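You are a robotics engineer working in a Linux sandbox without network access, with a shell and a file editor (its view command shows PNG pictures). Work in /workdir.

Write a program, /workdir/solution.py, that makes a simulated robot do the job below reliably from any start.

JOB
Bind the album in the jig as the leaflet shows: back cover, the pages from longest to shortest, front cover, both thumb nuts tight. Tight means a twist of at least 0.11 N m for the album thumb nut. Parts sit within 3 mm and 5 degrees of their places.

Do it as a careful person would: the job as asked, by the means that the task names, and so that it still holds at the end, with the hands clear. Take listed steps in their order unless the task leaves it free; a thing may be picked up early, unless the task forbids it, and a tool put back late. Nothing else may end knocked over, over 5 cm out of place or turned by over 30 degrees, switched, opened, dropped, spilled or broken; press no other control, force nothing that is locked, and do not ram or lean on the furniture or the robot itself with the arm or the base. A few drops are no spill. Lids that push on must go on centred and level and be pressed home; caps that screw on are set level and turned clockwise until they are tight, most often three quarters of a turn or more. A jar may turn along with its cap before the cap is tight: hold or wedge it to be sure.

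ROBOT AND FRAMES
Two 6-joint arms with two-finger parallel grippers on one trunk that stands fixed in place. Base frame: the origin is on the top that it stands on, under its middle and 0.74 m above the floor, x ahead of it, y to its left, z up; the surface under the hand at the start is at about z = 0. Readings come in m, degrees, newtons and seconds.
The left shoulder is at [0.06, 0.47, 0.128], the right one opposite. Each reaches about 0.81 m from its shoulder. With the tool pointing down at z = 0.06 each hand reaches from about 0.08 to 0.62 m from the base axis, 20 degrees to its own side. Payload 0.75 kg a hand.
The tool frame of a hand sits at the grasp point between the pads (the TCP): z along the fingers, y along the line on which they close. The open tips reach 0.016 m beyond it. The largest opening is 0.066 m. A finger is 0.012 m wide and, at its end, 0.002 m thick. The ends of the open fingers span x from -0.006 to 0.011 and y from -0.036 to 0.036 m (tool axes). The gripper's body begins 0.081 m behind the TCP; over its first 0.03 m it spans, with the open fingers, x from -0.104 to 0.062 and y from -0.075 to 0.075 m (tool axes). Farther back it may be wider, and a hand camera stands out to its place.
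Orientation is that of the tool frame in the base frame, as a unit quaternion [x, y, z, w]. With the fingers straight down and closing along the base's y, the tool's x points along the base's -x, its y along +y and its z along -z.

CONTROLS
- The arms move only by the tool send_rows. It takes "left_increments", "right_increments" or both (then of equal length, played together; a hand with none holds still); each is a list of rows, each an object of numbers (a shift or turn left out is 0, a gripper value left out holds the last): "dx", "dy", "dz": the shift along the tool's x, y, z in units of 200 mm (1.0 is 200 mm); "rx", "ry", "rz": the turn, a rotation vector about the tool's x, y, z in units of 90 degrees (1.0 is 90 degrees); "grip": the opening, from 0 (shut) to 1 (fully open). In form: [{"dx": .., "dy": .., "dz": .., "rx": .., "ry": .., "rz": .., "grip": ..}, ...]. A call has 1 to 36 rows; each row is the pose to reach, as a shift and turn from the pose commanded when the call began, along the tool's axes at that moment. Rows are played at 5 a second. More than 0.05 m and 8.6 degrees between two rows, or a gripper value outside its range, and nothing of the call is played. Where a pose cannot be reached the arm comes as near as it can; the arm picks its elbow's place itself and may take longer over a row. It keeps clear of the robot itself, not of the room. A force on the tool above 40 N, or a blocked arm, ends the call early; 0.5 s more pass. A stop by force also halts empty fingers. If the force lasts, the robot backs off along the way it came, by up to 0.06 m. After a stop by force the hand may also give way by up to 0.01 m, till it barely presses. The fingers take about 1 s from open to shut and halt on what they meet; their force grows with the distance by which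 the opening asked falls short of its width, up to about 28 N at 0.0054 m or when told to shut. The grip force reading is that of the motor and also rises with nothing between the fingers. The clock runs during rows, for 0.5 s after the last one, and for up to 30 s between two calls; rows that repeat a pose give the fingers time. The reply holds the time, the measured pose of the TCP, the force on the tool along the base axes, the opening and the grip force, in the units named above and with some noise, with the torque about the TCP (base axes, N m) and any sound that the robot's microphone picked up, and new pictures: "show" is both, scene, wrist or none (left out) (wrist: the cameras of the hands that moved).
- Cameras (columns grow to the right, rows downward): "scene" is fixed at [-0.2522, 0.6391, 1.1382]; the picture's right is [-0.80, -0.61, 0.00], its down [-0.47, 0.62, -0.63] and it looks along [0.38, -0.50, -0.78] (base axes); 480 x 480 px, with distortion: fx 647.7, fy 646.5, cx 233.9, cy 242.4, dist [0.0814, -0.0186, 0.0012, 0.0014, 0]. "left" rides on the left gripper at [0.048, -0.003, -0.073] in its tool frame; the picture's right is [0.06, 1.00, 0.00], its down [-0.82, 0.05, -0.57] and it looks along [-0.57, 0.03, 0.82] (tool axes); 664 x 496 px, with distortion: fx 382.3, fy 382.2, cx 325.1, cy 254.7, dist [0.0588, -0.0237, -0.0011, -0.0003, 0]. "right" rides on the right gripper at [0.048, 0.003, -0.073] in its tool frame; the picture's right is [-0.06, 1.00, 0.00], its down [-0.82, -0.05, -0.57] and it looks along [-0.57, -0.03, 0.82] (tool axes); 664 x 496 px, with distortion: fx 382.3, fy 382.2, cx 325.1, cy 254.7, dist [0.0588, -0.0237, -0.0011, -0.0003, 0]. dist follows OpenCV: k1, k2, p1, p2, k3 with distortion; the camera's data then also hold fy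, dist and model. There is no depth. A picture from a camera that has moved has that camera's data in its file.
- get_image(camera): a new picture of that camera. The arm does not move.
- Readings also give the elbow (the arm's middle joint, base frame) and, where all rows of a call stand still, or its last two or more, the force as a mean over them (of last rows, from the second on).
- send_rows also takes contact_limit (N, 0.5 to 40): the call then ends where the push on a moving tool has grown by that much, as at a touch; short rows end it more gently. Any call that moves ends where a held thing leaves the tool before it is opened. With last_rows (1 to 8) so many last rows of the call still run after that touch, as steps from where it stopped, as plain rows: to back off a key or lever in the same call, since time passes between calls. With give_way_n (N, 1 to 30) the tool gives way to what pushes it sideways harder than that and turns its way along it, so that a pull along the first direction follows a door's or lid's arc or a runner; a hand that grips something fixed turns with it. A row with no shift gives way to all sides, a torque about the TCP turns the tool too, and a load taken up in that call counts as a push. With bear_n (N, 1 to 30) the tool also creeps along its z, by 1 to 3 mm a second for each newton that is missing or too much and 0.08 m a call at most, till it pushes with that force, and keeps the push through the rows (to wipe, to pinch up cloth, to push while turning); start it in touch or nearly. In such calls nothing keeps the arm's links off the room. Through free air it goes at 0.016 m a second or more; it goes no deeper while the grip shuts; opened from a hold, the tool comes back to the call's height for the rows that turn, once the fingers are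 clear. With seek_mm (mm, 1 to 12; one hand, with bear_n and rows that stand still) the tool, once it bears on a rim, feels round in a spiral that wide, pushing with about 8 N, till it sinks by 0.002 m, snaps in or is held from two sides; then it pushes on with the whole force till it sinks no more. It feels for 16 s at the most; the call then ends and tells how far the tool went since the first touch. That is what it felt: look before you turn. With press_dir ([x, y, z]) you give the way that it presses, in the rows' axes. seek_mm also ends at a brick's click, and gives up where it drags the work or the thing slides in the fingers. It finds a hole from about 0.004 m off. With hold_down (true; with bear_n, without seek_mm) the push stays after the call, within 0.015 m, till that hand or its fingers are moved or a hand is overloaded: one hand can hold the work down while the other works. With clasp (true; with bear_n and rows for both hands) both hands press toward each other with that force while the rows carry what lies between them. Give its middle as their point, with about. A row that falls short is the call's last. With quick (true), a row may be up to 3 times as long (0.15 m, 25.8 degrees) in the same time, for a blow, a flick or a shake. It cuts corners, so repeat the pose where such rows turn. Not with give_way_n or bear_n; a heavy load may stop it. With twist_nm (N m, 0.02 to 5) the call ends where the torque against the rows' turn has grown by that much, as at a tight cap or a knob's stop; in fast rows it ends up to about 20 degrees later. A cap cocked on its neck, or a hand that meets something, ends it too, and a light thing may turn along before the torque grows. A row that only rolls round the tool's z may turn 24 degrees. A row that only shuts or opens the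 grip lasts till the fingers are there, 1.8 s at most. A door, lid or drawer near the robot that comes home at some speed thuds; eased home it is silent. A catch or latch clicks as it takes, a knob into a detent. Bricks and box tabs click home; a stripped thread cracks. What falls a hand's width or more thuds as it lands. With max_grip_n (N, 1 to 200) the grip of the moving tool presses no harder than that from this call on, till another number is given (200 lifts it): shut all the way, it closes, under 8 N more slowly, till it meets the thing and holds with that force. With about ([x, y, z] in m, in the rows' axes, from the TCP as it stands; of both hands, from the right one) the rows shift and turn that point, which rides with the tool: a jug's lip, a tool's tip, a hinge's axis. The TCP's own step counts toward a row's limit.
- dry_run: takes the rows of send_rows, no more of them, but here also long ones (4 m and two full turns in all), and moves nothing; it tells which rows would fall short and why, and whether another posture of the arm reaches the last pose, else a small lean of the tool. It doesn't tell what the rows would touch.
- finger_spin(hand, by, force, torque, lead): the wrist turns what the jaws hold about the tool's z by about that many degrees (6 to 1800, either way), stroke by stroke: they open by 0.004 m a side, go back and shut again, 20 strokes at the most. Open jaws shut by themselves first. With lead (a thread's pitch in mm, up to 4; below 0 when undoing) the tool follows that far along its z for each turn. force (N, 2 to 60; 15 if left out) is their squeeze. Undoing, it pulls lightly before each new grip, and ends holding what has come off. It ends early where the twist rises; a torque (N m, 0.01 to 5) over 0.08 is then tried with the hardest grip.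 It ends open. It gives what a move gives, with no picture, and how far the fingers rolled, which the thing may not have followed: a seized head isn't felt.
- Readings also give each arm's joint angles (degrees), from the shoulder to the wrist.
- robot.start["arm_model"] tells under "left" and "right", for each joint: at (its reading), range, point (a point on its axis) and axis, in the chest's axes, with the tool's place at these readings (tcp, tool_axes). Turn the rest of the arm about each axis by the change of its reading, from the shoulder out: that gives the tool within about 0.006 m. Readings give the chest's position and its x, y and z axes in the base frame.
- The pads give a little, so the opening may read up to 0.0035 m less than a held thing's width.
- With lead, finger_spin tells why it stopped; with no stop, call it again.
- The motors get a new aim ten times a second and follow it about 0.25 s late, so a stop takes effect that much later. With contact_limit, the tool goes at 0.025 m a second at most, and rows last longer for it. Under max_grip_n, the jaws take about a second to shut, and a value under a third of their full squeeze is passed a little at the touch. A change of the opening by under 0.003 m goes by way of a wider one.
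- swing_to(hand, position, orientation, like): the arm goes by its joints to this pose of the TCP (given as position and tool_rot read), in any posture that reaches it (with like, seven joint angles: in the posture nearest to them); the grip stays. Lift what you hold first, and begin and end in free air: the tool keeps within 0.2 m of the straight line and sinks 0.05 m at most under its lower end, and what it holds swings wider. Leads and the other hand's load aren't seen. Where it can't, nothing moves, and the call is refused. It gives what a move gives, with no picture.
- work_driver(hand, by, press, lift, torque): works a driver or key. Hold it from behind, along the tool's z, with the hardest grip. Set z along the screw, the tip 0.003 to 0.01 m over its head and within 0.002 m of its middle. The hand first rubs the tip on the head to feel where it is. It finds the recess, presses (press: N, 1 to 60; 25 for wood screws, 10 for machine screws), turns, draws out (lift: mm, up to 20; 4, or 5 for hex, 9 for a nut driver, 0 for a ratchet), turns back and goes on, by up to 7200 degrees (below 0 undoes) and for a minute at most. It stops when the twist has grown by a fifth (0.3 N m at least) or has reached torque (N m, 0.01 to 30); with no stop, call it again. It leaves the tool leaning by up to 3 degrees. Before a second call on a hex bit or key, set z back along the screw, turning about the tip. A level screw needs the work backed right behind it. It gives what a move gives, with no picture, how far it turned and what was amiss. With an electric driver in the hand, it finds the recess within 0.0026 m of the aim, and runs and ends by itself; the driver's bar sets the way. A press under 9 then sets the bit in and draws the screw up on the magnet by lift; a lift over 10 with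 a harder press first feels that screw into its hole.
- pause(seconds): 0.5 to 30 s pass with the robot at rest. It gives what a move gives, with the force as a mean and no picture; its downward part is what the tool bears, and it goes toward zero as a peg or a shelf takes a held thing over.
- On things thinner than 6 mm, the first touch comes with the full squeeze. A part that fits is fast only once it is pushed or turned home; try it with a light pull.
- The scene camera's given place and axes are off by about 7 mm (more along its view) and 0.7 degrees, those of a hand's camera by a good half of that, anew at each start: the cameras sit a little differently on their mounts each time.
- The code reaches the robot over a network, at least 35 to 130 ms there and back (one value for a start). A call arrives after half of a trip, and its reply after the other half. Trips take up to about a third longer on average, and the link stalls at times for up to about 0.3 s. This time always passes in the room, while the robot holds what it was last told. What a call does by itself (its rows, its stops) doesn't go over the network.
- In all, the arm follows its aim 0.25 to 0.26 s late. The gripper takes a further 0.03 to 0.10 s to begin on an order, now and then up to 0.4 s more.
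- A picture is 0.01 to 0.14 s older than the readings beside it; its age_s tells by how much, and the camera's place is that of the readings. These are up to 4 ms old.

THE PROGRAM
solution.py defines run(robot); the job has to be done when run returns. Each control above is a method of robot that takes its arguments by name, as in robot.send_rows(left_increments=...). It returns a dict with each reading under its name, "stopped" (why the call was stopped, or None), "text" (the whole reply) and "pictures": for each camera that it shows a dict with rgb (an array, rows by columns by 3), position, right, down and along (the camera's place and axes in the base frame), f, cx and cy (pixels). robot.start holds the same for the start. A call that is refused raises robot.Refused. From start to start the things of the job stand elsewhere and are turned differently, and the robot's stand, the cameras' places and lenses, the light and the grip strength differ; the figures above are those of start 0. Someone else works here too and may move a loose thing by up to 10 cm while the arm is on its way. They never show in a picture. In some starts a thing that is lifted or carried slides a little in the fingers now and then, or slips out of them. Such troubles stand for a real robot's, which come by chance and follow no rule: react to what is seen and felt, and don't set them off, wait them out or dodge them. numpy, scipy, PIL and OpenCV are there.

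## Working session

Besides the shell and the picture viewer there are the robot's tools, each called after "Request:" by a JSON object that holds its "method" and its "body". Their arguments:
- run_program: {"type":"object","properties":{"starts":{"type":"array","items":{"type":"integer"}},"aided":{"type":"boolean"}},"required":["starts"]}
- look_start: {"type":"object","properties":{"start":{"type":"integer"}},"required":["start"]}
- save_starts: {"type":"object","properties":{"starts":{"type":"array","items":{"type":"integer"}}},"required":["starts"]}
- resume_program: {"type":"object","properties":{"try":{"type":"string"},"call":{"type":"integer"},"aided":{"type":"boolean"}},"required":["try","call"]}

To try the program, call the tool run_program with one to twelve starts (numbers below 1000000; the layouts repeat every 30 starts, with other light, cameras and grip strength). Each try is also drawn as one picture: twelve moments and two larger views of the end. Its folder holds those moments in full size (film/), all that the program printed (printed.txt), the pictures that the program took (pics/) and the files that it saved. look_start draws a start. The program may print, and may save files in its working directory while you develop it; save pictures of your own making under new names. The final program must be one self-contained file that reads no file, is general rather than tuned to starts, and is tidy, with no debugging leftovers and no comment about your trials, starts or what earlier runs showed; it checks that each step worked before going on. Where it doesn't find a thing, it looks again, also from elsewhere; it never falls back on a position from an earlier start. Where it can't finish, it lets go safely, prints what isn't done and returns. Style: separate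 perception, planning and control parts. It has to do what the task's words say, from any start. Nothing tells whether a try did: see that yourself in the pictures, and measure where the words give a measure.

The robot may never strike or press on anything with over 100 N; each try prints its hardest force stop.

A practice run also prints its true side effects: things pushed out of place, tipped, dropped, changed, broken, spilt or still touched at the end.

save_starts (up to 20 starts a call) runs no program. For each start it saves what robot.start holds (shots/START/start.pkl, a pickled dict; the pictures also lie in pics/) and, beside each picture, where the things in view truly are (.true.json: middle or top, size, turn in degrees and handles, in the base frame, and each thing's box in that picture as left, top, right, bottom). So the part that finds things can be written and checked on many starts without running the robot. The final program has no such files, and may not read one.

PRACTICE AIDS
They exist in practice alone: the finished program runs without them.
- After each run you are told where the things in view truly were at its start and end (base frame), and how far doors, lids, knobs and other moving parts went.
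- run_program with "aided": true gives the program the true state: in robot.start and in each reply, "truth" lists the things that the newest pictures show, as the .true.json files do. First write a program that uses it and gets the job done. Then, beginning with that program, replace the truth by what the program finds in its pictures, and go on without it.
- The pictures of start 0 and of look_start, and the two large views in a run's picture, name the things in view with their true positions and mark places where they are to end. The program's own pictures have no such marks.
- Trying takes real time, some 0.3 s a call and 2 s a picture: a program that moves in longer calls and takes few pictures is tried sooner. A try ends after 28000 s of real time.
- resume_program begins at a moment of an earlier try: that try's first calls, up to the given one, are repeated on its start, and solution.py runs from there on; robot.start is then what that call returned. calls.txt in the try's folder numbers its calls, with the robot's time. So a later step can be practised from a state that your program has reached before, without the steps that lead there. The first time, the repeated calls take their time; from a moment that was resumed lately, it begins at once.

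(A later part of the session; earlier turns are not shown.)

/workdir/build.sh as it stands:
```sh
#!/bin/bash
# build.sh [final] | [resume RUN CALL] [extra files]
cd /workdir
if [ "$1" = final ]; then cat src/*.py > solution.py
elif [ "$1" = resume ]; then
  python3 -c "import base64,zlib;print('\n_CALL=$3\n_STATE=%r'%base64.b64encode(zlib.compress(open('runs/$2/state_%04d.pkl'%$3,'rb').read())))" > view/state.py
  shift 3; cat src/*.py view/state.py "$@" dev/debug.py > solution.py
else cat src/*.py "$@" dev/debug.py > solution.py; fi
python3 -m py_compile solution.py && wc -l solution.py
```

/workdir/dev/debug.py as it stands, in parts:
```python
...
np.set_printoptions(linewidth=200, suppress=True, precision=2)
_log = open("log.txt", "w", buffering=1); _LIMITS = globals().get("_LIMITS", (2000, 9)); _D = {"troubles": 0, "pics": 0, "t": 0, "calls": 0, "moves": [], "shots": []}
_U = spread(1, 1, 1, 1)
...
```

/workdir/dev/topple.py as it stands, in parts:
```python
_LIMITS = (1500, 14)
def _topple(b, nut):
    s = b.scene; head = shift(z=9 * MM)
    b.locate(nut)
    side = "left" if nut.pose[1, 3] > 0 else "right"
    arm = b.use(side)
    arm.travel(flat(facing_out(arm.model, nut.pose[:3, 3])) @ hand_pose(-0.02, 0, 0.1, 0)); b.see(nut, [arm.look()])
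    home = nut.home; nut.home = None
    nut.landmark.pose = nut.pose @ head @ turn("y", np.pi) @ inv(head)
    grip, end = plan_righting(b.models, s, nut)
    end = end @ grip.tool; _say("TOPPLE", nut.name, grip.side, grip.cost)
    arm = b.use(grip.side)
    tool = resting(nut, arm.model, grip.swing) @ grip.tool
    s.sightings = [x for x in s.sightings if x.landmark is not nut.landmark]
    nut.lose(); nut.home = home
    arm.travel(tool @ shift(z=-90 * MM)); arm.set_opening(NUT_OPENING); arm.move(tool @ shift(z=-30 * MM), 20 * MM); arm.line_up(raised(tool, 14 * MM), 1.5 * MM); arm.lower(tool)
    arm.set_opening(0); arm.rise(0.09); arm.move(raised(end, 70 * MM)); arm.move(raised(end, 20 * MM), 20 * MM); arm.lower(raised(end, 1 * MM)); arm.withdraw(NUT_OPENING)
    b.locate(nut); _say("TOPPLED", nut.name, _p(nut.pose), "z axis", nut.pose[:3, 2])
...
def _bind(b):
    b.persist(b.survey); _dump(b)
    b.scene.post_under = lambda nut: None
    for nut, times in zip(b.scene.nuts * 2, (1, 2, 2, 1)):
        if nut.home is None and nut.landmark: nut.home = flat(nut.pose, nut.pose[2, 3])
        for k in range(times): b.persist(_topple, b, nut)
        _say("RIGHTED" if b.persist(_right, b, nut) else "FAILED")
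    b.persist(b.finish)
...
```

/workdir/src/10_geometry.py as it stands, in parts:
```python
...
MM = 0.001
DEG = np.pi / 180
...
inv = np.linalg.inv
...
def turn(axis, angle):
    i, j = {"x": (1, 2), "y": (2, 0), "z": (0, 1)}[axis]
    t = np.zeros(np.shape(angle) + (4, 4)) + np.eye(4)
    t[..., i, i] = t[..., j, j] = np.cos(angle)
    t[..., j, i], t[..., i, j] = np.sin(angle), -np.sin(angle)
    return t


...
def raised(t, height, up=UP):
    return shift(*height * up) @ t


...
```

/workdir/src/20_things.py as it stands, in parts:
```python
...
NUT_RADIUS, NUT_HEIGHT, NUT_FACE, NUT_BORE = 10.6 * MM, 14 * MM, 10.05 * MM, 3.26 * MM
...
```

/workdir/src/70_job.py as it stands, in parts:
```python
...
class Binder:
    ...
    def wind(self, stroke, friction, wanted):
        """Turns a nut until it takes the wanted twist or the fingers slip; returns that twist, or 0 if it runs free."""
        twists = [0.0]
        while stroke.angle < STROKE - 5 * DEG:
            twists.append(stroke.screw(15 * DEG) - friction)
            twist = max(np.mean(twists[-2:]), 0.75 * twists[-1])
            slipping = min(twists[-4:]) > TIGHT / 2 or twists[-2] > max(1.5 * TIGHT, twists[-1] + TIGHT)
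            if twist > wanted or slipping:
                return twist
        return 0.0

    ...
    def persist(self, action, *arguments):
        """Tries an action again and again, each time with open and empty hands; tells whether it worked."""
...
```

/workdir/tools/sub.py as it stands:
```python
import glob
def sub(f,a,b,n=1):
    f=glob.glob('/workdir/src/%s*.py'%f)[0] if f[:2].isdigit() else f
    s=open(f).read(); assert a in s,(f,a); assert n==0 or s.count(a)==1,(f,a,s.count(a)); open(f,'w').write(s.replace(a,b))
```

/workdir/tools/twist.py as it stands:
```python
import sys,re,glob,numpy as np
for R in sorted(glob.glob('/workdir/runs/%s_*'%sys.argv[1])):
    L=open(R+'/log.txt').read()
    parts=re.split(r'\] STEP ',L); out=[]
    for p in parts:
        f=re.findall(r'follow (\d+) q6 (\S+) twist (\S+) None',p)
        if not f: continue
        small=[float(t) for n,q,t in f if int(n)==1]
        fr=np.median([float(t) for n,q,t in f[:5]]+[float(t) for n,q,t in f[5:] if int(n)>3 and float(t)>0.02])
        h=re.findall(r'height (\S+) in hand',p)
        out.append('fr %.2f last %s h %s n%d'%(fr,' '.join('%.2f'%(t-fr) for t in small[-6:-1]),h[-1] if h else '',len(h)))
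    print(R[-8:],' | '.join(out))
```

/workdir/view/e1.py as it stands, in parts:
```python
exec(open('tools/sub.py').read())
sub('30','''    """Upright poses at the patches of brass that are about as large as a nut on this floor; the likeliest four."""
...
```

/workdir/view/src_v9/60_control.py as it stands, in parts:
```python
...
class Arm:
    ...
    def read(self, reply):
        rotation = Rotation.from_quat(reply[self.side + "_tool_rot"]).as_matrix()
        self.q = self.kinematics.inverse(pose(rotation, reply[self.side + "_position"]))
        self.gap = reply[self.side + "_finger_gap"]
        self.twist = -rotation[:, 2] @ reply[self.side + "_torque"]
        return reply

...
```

```bash
cd /workdir && for s in 121 127 128 129 131; do echo == $s; grep -B7 PRINT runs/045_start$s/log.txt | grep -v TEXT | cut -c1-190; done | head -120; python3 tools/twist.py 045
```

```text
== 121
[126.7 c69 p16]   move l to [287.51 -61.58  37.81  90.32   9.75] err [ 0.05 -0.99  1.36 -0.27 -0.03  0.06] F [1.1, -1.0, 2.4]
[127.7 c70 p16]   move l to [287.51 -61.58  36.57  90.32   9.75] err [-0.24 -0.99  0.5  -0.27 -0.02  0.05] F [1.7, -2.3, 3.0]
[128.7 c71 p16]   move l to [287.51 -61.58  33.96  90.32   9.75] err [-0.02 -0.68  2.22 -0.28 -0.18  0.04] F [-1.2, 2.2, 6.5]
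[129.8 c72 p16]   move l to [287.51 -61.58  33.96  90.32   9.75] err [-0.03 -0.59  2.21 -0.27 -0.03  0.21] F [0.7, 2.7, 6.0]
[129.8 c72 p16]   lowered, left 2.2
[130.8 c74 p17]     fit back cover 0.94 187/199 d [-0.01  0.05  0.58  0.2  -1.25  0.08] sd [0.08 0.03 0.07 0.14 0.05 0.04]
[130.8 c74 p17]   held True [ 20.46  -0.14 -11.63  -0.56  -8.47  -0.39]
[130.8 c74 p17] PRINT the back cover is caught; lifting it again
--
[593.5 c416 p80]     fit front cover 0.97 33/34 d [-0.33  0.94  1.24 -0.21 -0.98 -1.43] sd [1.96 1.02 1.04 0.62 0.65 0.84]
[593.5 c416 p80]     fit first thumb nut 0.95 94/34 d [ 0.07  0.35  1.02 -0.09  0.23 -0.01] sd [0.25 0.22 0.48 0.7  0.76 3.  ]
[593.5 c416 p80]   noticed [('front cover', array([288.23, -47.76,  44.69, -90.25,   0.01]))] misfits [3.43 1.41]
[595.5 c417 p80]   move r to [ 225.48 -288.41   55.   -132.29    0.  ] err [ 1.35  0.26 -0.38  0.24 -0.43 -0.16] F [0.4, 1.4, 3.0]
[596.6 c419 p81]   find first thumb nut pic 81 False
[596.6 c419 p81]     fit first thumb nut 0.00 0/39 d [ 0.  0.  0. -0. -0.  0.] sd [4. 4. 2. 1. 1. 3.]
[596.6 c419 p81]   noticed [] misfits []
[596.6 c419 p81] PRINT the first thumb nut is not seen where it was
== 127
[506.8 c373 p72]   held True [  1.55  -0.17 -17.33  -0.32  -2.82  -0.1 ]
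[507.9 c374 p72]   move l to [235.85  55.62  82.53  90.32   2.84] err [ 0.75  0.04  0.94  0.13 -0.24  0.03] F [0.2, -2.0, 2.2]
[507.9 c374 p72]   lowered, left 0.9
[509.0 c375 p72]   move l to [235.85  55.62  79.61  90.32   2.84] err [ 0.15  0.9  -0.3   0.61  0.25 -0.22] F [-0.9, 0.8, 1.3]
[509.9 c376 p72]   move l to [235.85  55.62  75.55  90.32   2.84] err [ 1.59 -0.04  1.49  0.22  0.   -0.1 ] F [0.8, -1.3, 3.1]
[511.4 c377 p72] send_rows {} STOPPED stopped in row 2 (left hand): the held thing left the tool; the commanded pose is now the measured one
[511.4 c377 p72] PRINT the left arm stopped: stopped in row 2 (left hand): the held thing left the tool; the commanded pose is now the measured one
== 128
[998.4 c713 p110]   follow 1 q6 123.8 twist 0.179 None [ 359.66   28.24   71.6  -110.09    1.13] F [1.7, -4.8, 4.0] gap 0.0197
[999.1 c714 p110]   follow 1 q6 108.3 twist 0.136 None [ 357.36   26.94   71.44 -125.8     1.12] F [-0.9, -1.3, 1.2] gap 0.018
[1000.0 c715 p110]   follow 1 q6 93.5 twist 0.104 None [ 354.23   26.51   71.54 -140.62    0.98] F [-1.3, -3.3, 3.7] gap 0.0148
[1000.7 c716 p110]   follow 1 q6 78.2 twist 0.050 None [ 353.05   27.76   72.06 -156.02    0.69] F [-1.4, -1.4, 6.5] gap 0.0105
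[1001.5 c717 p110]   follow 1 q6 63.5 twist 0.073 None [ 352.27   29.02   72.43 -170.68    0.54] F [0.4, -3.4, 5.1] gap 0.0001
[1002.2 c718 p110] send_rows {'quick': True} STOPPED stopped in row 1 (left hand): the held thing left the tool; the commanded pose is now the measured one
[1002.2 c718 p110] PRINT the left arm stopped: stopped in row 1 (left hand): the held thing left the tool; the commanded pose is now the measured one
== 129
[798.2 c581 p96]   follow 1 q6 -141.0 twist 0.084 None [314.72 -70.24  70.6   17.88   0.78] F [1.2, 0.8, 2.4] gap 0.0207
[799.1 c582 p96]   follow 1 q6 -125.8 twist 0.091 None [316.72 -70.57  70.18   2.54   1.  ] F [2.7, -0.8, 2.6] gap 0.0202
[800.0 c583 p96]   follow 1 q6 -111.4 twist 0.193 None [318.2  -71.49  70.34 -11.93   1.34] F [4.0, 1.8, 5.6] gap 0.0193
[800.8 c584 p96]   follow 1 q6 -96.5 twist 0.189 None [320.24 -73.27  70.29 -26.9    1.7 ] F [1.1, -4.9, 5.6] gap 0.017
[801.8 c585 p96]   follow 1 q6 -80.6 twist 0.108 None [322.47 -75.03  70.36 -42.81   2.11] F [1.3, -6.0, 4.3] gap 0.013
[803.1 c586 p96] send_rows {'quick': True} STOPPED stopped in row 1 (right hand): the held thing left the tool; the commanded pose is now the measured one
[803.1 c586 p96] PRINT the right arm stopped: stopped in row 1 (right hand): the held thing left the tool; the commanded pose is now the measured one
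== 131
[ 96.6 c45 p13]   lowered, left -2.7
[ 97.8 c46 p13]   move l to [367.52 102.9   33.69  -1.78   5.  ] err [ 1.44 -2.59  1.53 -0.44  0.18 -0.08] F [0.8, -0.7, 2.5]
[ 98.8 c47 p13]   move l to [367.52 102.9   28.53  -1.78   5.  ] err [ 0.91 -2.    0.25 -0.45  0.17 -0.07] F [0.3, -0.4, 2.7]
[ 98.8 c47 p13]   lowered, left 0.2
[100.2 c48 p13]   opening l 0 -> 0.055 32.7
[102.6 c49 p13] send_rows {} STOPPED stopped in row 5 (left hand): the held thing left the tool; the commanded pose is now the measured one
[102.6 c49 p13] PRINT the left arm stopped: stopped in row 5 (left hand): the held thing left the tool; the commanded pose is now the measured one
start121 fr 0.11 last 0.07 0.06 0.15 0.14 0.34 h -0.2 n11 | fr 0.10 last 0.13 0.13 0.07 0.12 0.27 h -0.8 n12
start122 fr 0.06 last 0.12 0.20 0.14 0.23 0.32 h 0.1 n11 | fr 0.07 last 0.18 0.15 0.19 0.16 0.42 h -0.2 n13
start123 fr 0.07 last 0.18 0.14 0.10 0.18 0.43 h 0.3 n13 | fr 0.08 last 0.06 0.15 0.17 0.12 0.33 h 0.1 n11
start124 
start125 fr 0.08 last 0.07 0.17 0.14 0.16 0.24 h 0.4 n11 | fr 0.07 last 0.20 0.07 0.08 0.21 0.13 h -0.0 n14
start126 fr 0.08 last 0.05 0.08 0.12 0.20 0.33 h -0.2 n10 | fr 0.10 last 0.11 0.04 0.10 0.20 0.28 h -0.2 n11
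start127 fr 0.08 last 0.07 0.12 0.13 0.05 0.31 h 0.0 n12 | fr 0.11 last 0.10 0.17 0.09 0.22 0.28 h -0.1 n11
start128 fr 0.09 last 0.00 0.10 0.13 0.19 0.25 h -0.2 n11 | fr 0.08 last 0.11 0.10 0.06 0.02 -0.03 h -0.1 n11 | fr 0.06 last 0.11 0.12 0.12 0.23 0.20 h 0.1 n4
start129 fr 0.09 last 0.05 -0.00 0.00 0.10 0.10 h -0.0 n15 | fr 0.04 last 0.12 0.19 0.13 h -0.4 n2 | fr 0.07 last 0.10 0.11 0.13 0.23 0.42 h 0.1 n10
start130 fr 0.09 last 0.18 0.10 0.21 0.15 0.31 h -0.0 n11 | fr 0.06 last 0.06 0.08 0.11 0.06 0.26 h 0.1 n12
start131 fr 0.09 last 0.14 0.11 0.16 0.20 0.31 h 0.4 n10 | fr 0.10 last 0.02 -0.01 0.00 0.11 0.38 h 0.6 n12
start132 fr 0.11 last 0.07 0.17 0.13 0.12 0.42 h -0.3 n12 | fr 0.09 last 0.02 0.17 0.11 0.26 0.24 h 0.0 n12
```

```bash
cd /workdir && python3 - <<'E'
exec(open('tools/sub.py').read())
sub('70','''            if twist > wanted or slipping:
''','''            if twist > wanted or slipping or stroke.arm.gap < 2 * NUT_RADIUS - 2.2 * MM:
''')
s=open('dev/topple.py').read()
s=s.replace("def _topple(b, nut):","def _topple(b, nut, slant):")
s=s.replace("    end = end @ grip.tool;","    if slant: end = raised(end @ head @ turn('y', 130 * DEG - np.arccos(end[2, 2])) @ inv(head), -0.5 * MM)\n    end = end @ grip.tool;")
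s=s.replace("zip(b.scene.nuts * 2, (1, 2, 2, 1))","zip(b.scene.nuts * 2, (1, 1, 1, 0))").replace("for k in range(times): b.persist(_topple, b, nut)","b.persist(_topple, b, nut, times)")
open('dev/slant.py','w').write(s)
E
./build.sh dev/slant.py; awk 'length>120' src/*.py
```

```text
2047 solution.py
```

Request:
{"method": "run_program", "body": {"starts": [124,5,13,21]}}

```text
start 124: the program ran to its end; ended at 459 s after 231 calls; force stops 0; side effects: none; picture: runs/046_start124/film.png
truly, at the start (base frame, m): binding jig middle [0.235, 0.02, 0.013], turned -90.0 degrees; album back cover middle [0.303, 0.198, 0.034], turned 9.0 degrees; album page middle [0.287, -0.319, 0.018], turned 5.0 degrees; album page middle [0.275, -0.168, 0.018], turned 5.0 degrees; album page middle [0.269, 0.424, 0.018], turned 9.0 degrees; album page middle [0.293, -0.395, 0.018], turned 5.0 degrees; album page middle [0.281, -0.244, 0.018], turned 5.0 degrees; album page middle [0.292, 0.273, 0.018], turned 9.0 degrees; album front cover middle [0.28, 0.348, 0.018], turned 9.0 degrees; album thumb nut middle [0.156, -0.215, 0.013], turned -85.0 degrees; album leaflet middle [0.533, 0.038, 0.133], turned -89.0 degrees; first album board middle [0.261, 0.307, 0.008], turned -81.0 degrees; second album board middle [0.259, -0.283, 0.008], turned -85.0 degrees
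truly, at the end (base frame, m): binding jig middle [0.235, 0.02, 0.013], turned -90.0 degrees; album back cover middle [0.303, 0.198, 0.034], turned 9.0 degrees; album page middle [0.287, -0.319, 0.018], turned 5.0 degrees; album page middle [0.275, -0.168, 0.018], turned 5.0 degrees; album page middle [0.269, 0.424, 0.018], turned 9.0 degrees; album page middle [0.293, -0.395, 0.018], turned 5.0 degrees; album page middle [0.281, -0.244, 0.018], turned 5.0 degrees; album page middle [0.292, 0.273, 0.018], turned 9.0 degrees; album front cover middle [0.28, 0.348, 0.018], turned 9.0 degrees; album thumb nut middle [0.176, 0.215, 0.013], turned -131.0 degrees; album thumb nut middle [0.147, -0.215, 0.013], turned -42.0 degrees; first album board middle [0.261, 0.307, 0.008], turned -81.0 degrees; second album board middle [0.259, -0.283, 0.008], turned -85.0 degrees; brass letter holder middle [0.205, 0.54, -0.217], turned -90.0 degrees

start 5: the program ran to its end; ended at 457 s after 236 calls; force stops 0; side effects: none; picture: runs/046_start5/film.png
truly, at the start (base frame, m): binding jig middle [0.285, -0.03, 0.013], turned -90.0 degrees; album back cover middle [0.339, 0.148, 0.034], turned 5.0 degrees; album page middle [0.306, -0.366, 0.018], turned -12.0 degrees; album page middle [0.337, -0.217, 0.018], turned -12.0 degrees; album page middle [0.32, 0.375, 0.018], turned 5.0 degrees; album page middle [0.291, -0.44, 0.018], turned -12.0 degrees; album page middle [0.322, -0.291, 0.018], turned -12.0 degrees; album page middle [0.333, 0.223, 0.018], turned 5.0 degrees; album front cover middle [0.326, 0.299, 0.018], turned 5.0 degrees; album thumb nut middle [0.214, 0.175, 0.013], turned -85.0 degrees; album thumb nut middle [0.21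, -0.229, 0.013], turned -102.0 degrees; second album board middle [0.29, -0.323, 0.008], turned -102.0 degrees; album leaflet middle [0.583, -0.024, 0.133], turned -90.0 degrees; first album board middle [0.305, 0.259, 0.008], turned -85.0 degrees
truly, at the end (base frame, m): binding jig middle [0.285, -0.03, 0.013], turned -90.0 degrees; album back cover middle [0.339, 0.148, 0.034], turned 5.0 degrees; album page middle [0.306, -0.366, 0.018], turned -12.0 degrees; album page middle [0.337, -0.217, 0.018], turned -12.0 degrees; album page middle [0.32, 0.375, 0.018], turned 5.0 degrees; album page middle [0.291, -0.44, 0.018], turned -12.0 degrees; album page middle [0.322, -0.291, 0.018], turned -12.0 degrees; album page middle [0.333, 0.224, 0.018], turned 5.0 degrees; album front cover middle [0.326, 0.299, 0.018], turned 5.0 degrees; album thumb nut middle [0.214, 0.173, 0.013], turned 179.0 degrees; album thumb nut middle [0.223, -0.228, 0.013], turned 151.0 degrees; second album board middle [0.29, -0.323, 0.008], turned -102.0 degrees; first album board middle [0.305, 0.259, 0.008], turned -85.0 degrees

start 13: the program ran to its end; ended at 387 s after 197 calls; force stops 0; side effects: none; picture: runs/046_start13/film.png
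truly, at the start (base frame, m): binding jig middle [0.298, -0.012, 0.013], turned -19.0 degrees; album back cover middle [0.35, 0.137, 0.034], turned 3.0 degrees; album page middle [0.326, -0.355, 0.018], turned -9.0 degrees; album page middle [0.35, -0.205, 0.018], turned -9.0 degrees; album page middle [0.337, 0.365, 0.018], turned 3.0 degrees; album page middle [0.313, -0.43, 0.018], turned -9.0 degrees; album page middle [0.338, -0.28, 0.018], turned -9.0 degrees; album page middle [0.346, 0.213, 0.018], turned 3.0 degrees; album front cover middle [0.342, 0.289, 0.018], turned 3.0 degrees; album thumb nut middle [0.226, 0.169, 0.013], turned -87.0 degrees; album thumb nut middle [0.224, -0.223, 0.013], turned -99.0 degrees; first album board middle [0.319, 0.25, 0.008], turned -87.0 degrees; second album board middle [0.307, -0.314, 0.008], turned -99.0 degrees; album leaflet middle [0.582, -0.049, 0.133], turned -88.0 degrees
truly, at the end (base frame, m): binding jig middle [0.298, -0.012, 0.013], turned -19.0 degrees; album back cover middle [0.351, 0.138, 0.034], turned 2.0 degrees; album page middle [0.326, -0.355, 0.018], turned -9.0 degrees; album page middle [0.35, -0.205, 0.018], turned -9.0 degrees; album page middle [0.337, 0.365, 0.018], turned 3.0 degrees; album page middle [0.313, -0.43, 0.018], turned -9.0 degrees; album page middle [0.338, -0.28, 0.018], turned -9.0 degrees; album page middle [0.346, 0.213, 0.018], turned 3.0 degrees; album front cover middle [0.342, 0.289, 0.018], turned 3.0 degrees; album thumb nut middle [0.224, 0.166, 0.013], turned 174.0 degrees; album thumb nut middle [0.239, -0.238, 0.013], turned 61.0 degrees; second album board middle [0.307, -0.314, 0.008], turned -99.0 degrees; first album board middle [0.319, 0.25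, 0.008], turned -87.0 degrees

start 21: the program ran to its end; ended at 415 s after 215 calls; force stops 0; side effects: none; picture: runs/046_start21/film.png
truly, at the start (base frame, m): binding jig middle [0.285, -0.08, 0.013], turned -90.0 degrees; album back cover middle [0.313, 0.102, 0.034], turned 3.0 degrees; album page middle [0.338, -0.395, 0.018], turned 4.0 degrees; album page middle [0.327, -0.244, 0.018], turned 4.0 degrees; album page middle [0.299, 0.329, 0.018], turned 3.0 degrees; album page middle [0.344, -0.471, 0.018], turned 4.0 degrees; album page middle [0.333, -0.319, 0.018], turned 4.0 degrees; album page middle [0.308, 0.177, 0.018], turned 3.0 degrees; album front cover middle [0.304, 0.253, 0.018], turned 3.0 degrees; album thumb nut middle [0.189, 0.132, 0.013], turned -87.0 degrees; album thumb nut middle [0.208, -0.29, 0.013], turned -86.0 degrees; second album board middle [0.311, -0.359, 0.008], turned -86.0 degrees; first album board middle [0.281, 0.214, 0.008], turned -87.0 degrees; album leaflet middle [0.566, -0.064, 0.133], turned -88.0 degrees
truly, at the end (base frame, m): binding jig middle [0.285, -0.08, 0.013], turned -90.0 degrees; album back cover middle [0.313, 0.102, 0.034], turned 3.0 degrees; album page middle [0.338, -0.395, 0.018], turned 4.0 degrees; album page middle [0.327, -0.244, 0.018], turned 4.0 degrees; album page middle [0.299, 0.329, 0.018], turned 3.0 degrees; album page middle [0.344, -0.471, 0.018], turned 4.0 degrees; album page middle [0.333, -0.319, 0.018], turned 4.0 degrees; album page middle [0.308, 0.177, 0.018], turned 3.0 degrees; album front cover middle [0.304, 0.253, 0.018], turned 3.0 degrees; album thumb nut middle [0.19, 0.127, 0.013], turned 61.0 degrees; album thumb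 nut middle [0.21, -0.291, 0.013], turned 113.0 degrees; second album board middle [0.311, -0.359, 0.008], turned -86.0 degrees; first album board middle [0.281, 0.214, 0.008], turned -87.0 degrees
the left arm stopped: stopped in row 8 (left hand): the held thing left the tool; the commanded pose is now the measured one
```

```bash
cd /workdir && for s in 124 5 13 21; do echo == $s; grep "TOPPLED\|TURNED\|RIGHTED\|FAILED\|PRINT\|Trace" runs/046_start$s/log.txt | cut -c1-150; done
```

```text
== 124
[129.2 c57 p12] TOPPLED first thumb nut [ 163.35 -216.49   10.68    3.78   49.3 ] z axis [0.76 0.06 0.65]
[180.3 c86 p16] TURNED first thumb nut [ 171.1  -215.18    6.95   -1.18    0.  ] z axis [-0. -0.  1.]
[180.3 c86 p16] RIGHTED
[229.2 c111 p18] TOPPLED second thumb nut [ 193.74  218.28   12.27 -138.01   50.23] z axis [-0.77 -0.04  0.64]
[281.1 c141 p22] TURNED second thumb nut [190.88 215.99   7.76   0.31   0.  ] z axis [-0. -0.  1.]
[281.1 c141 p22] RIGHTED
[330.7 c166 p24] TOPPLED first thumb nut [ 159.72 -215.52    6.85    0.38    0.  ] z axis [ 0. -0.  1.]
[330.7 c166 p24] RIGHTED
[392.9 c197 p27] TOPPLED second thumb nut [196.17 212.47  13.62 164.76  83.44] z axis [-0.99  0.07  0.11]
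[455.1 c230 p31] TURNED second thumb nut [186.23 217.04   7.72   0.53   0.  ] z axis [-0. -0.  1.]
[455.1 c230 p31] RIGHTED
== 5
[124.3 c59 p12] TOPPLED first thumb nut [ 217.53 -231.88   11.73 -179.02   47.78] z axis [-0.74  0.04  0.67]
[174.6 c89 p16] TURNED first thumb nut [ 211.49 -231.9     7.55   -1.42    0.  ] z axis [-0. -0.  1.]
[174.6 c89 p16] RIGHTED
[226.0 c117 p19] TOPPLED second thumb nut [208.13 171.26  13.51  44.45  49.57] z axis [0.53 0.55 0.65]
[282.3 c148 p23] TURNED second thumb nut [213.28 172.6    6.61   0.09   0.  ] z axis [-0.  0.  1.]
[282.3 c148 p23] RIGHTED
[329.0 c174 p25] TOPPLED first thumb nut [ 221.5  -230.71    8.08   -0.75    0.  ] z axis [-0. -0.  1.]
[329.0 c174 p25] RIGHTED
[386.6 c201 p27] TOPPLED second thumb nut [212.12 167.61  15.73  33.01  88.97] z axis [0.   1.   0.02]
[452.7 c235 p31] TURNED second thumb nut [210.8  174.31   7.21   0.42   0.  ] z axis [-0.  0.  1.]
[452.7 c235 p31] RIGHTED
== 13
[123.2 c57 p12] TOPPLED first thumb nut [ 224.6  -232.      7.22    0.46    0.  ] z axis [ 0. -0.  1.]
[123.2 c57 p12] RIGHTED
[170.7 c82 p14] TOPPLED second thumb nut [210.31 170.09  11.01   2.79  49.54] z axis [ 0.76 -0.    0.65]
[220.1 c111 p18] TURNED second thumb nut [219.41 169.42   6.87  -0.95   0.  ] z axis [-0.  0.  1.]
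[220.1 c111 p18] RIGHTED
[266.2 c136 p20] TOPPLED first thumb nut [ 232.13 -238.87    7.01    0.93    0.  ] z axis [ 0. -0.  1.]
[266.2 c136 p20] RIGHTED
[319.4 c164 p22] TOPPLED second thumb nut [ 212.67  167.19   15.67 -132.02   85.9 ] z axis [ 0.74  0.67 -0.07]
[382.8 c196 p26] TURNED second thumb nut [215.47 168.05   6.49  -0.92   0.  ] z axis [-0.  0.  1.]
[382.8 c196 p26] RIGHTED
== 21
[126.2 c58 p12] TOPPLED first thumb nut [ 216.31 -303.5     6.81   -0.98    0.  ] z axis [-0. -0.  1.]
[126.2 c58 p12] RIGHTED
[171.1 c83 p14] TOPPLED second thumb nut [189.14 125.07   6.6   -0.79   0.  ] z axis [-0.  0.  1.]
[171.1 c83 p14] RIGHTED
[219.3 c109 p16] TOPPLED first thumb nut [ 221.79 -309.45    9.9   134.48   48.29] z axis [-0.58  0.47  0.67]
[267.9 c139 p20] TURNED first thumb nut [ 210.34 -294.18    6.83    0.77    0.  ] z axis [-0. -0.  1.]
[267.9 c139 p20] RIGHTED
[290.8 c153 p21] PRINT the left arm stopped: stopped in row 8 (left hand): the held thing left the tool; the commanded pose is now the measured one
[352.7 c185 p24] TOPPLED second thumb nut [184.21 120.64  16.8  155.47  89.6 ] z axis [0.01 1.   0.01]
[410.6 c214 p28] TURNED second thumb nut [196.06 125.07   6.79   1.51   0.  ] z axis [-0. -0.  1.]
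[410.6 c214 p28] RIGHTED
```

```bash
cd /workdir && sed -i 's/globals().get("_LIMITS", (2000, 9))/globals().get("_LIMITS", (3000, 24))/' dev/debug.py && ./build.sh && rm -rf view/src_v9 && cp -r src view/src_v9 && grep -c "_topple" solution.py
```

```text
2011 solution.py
0
```

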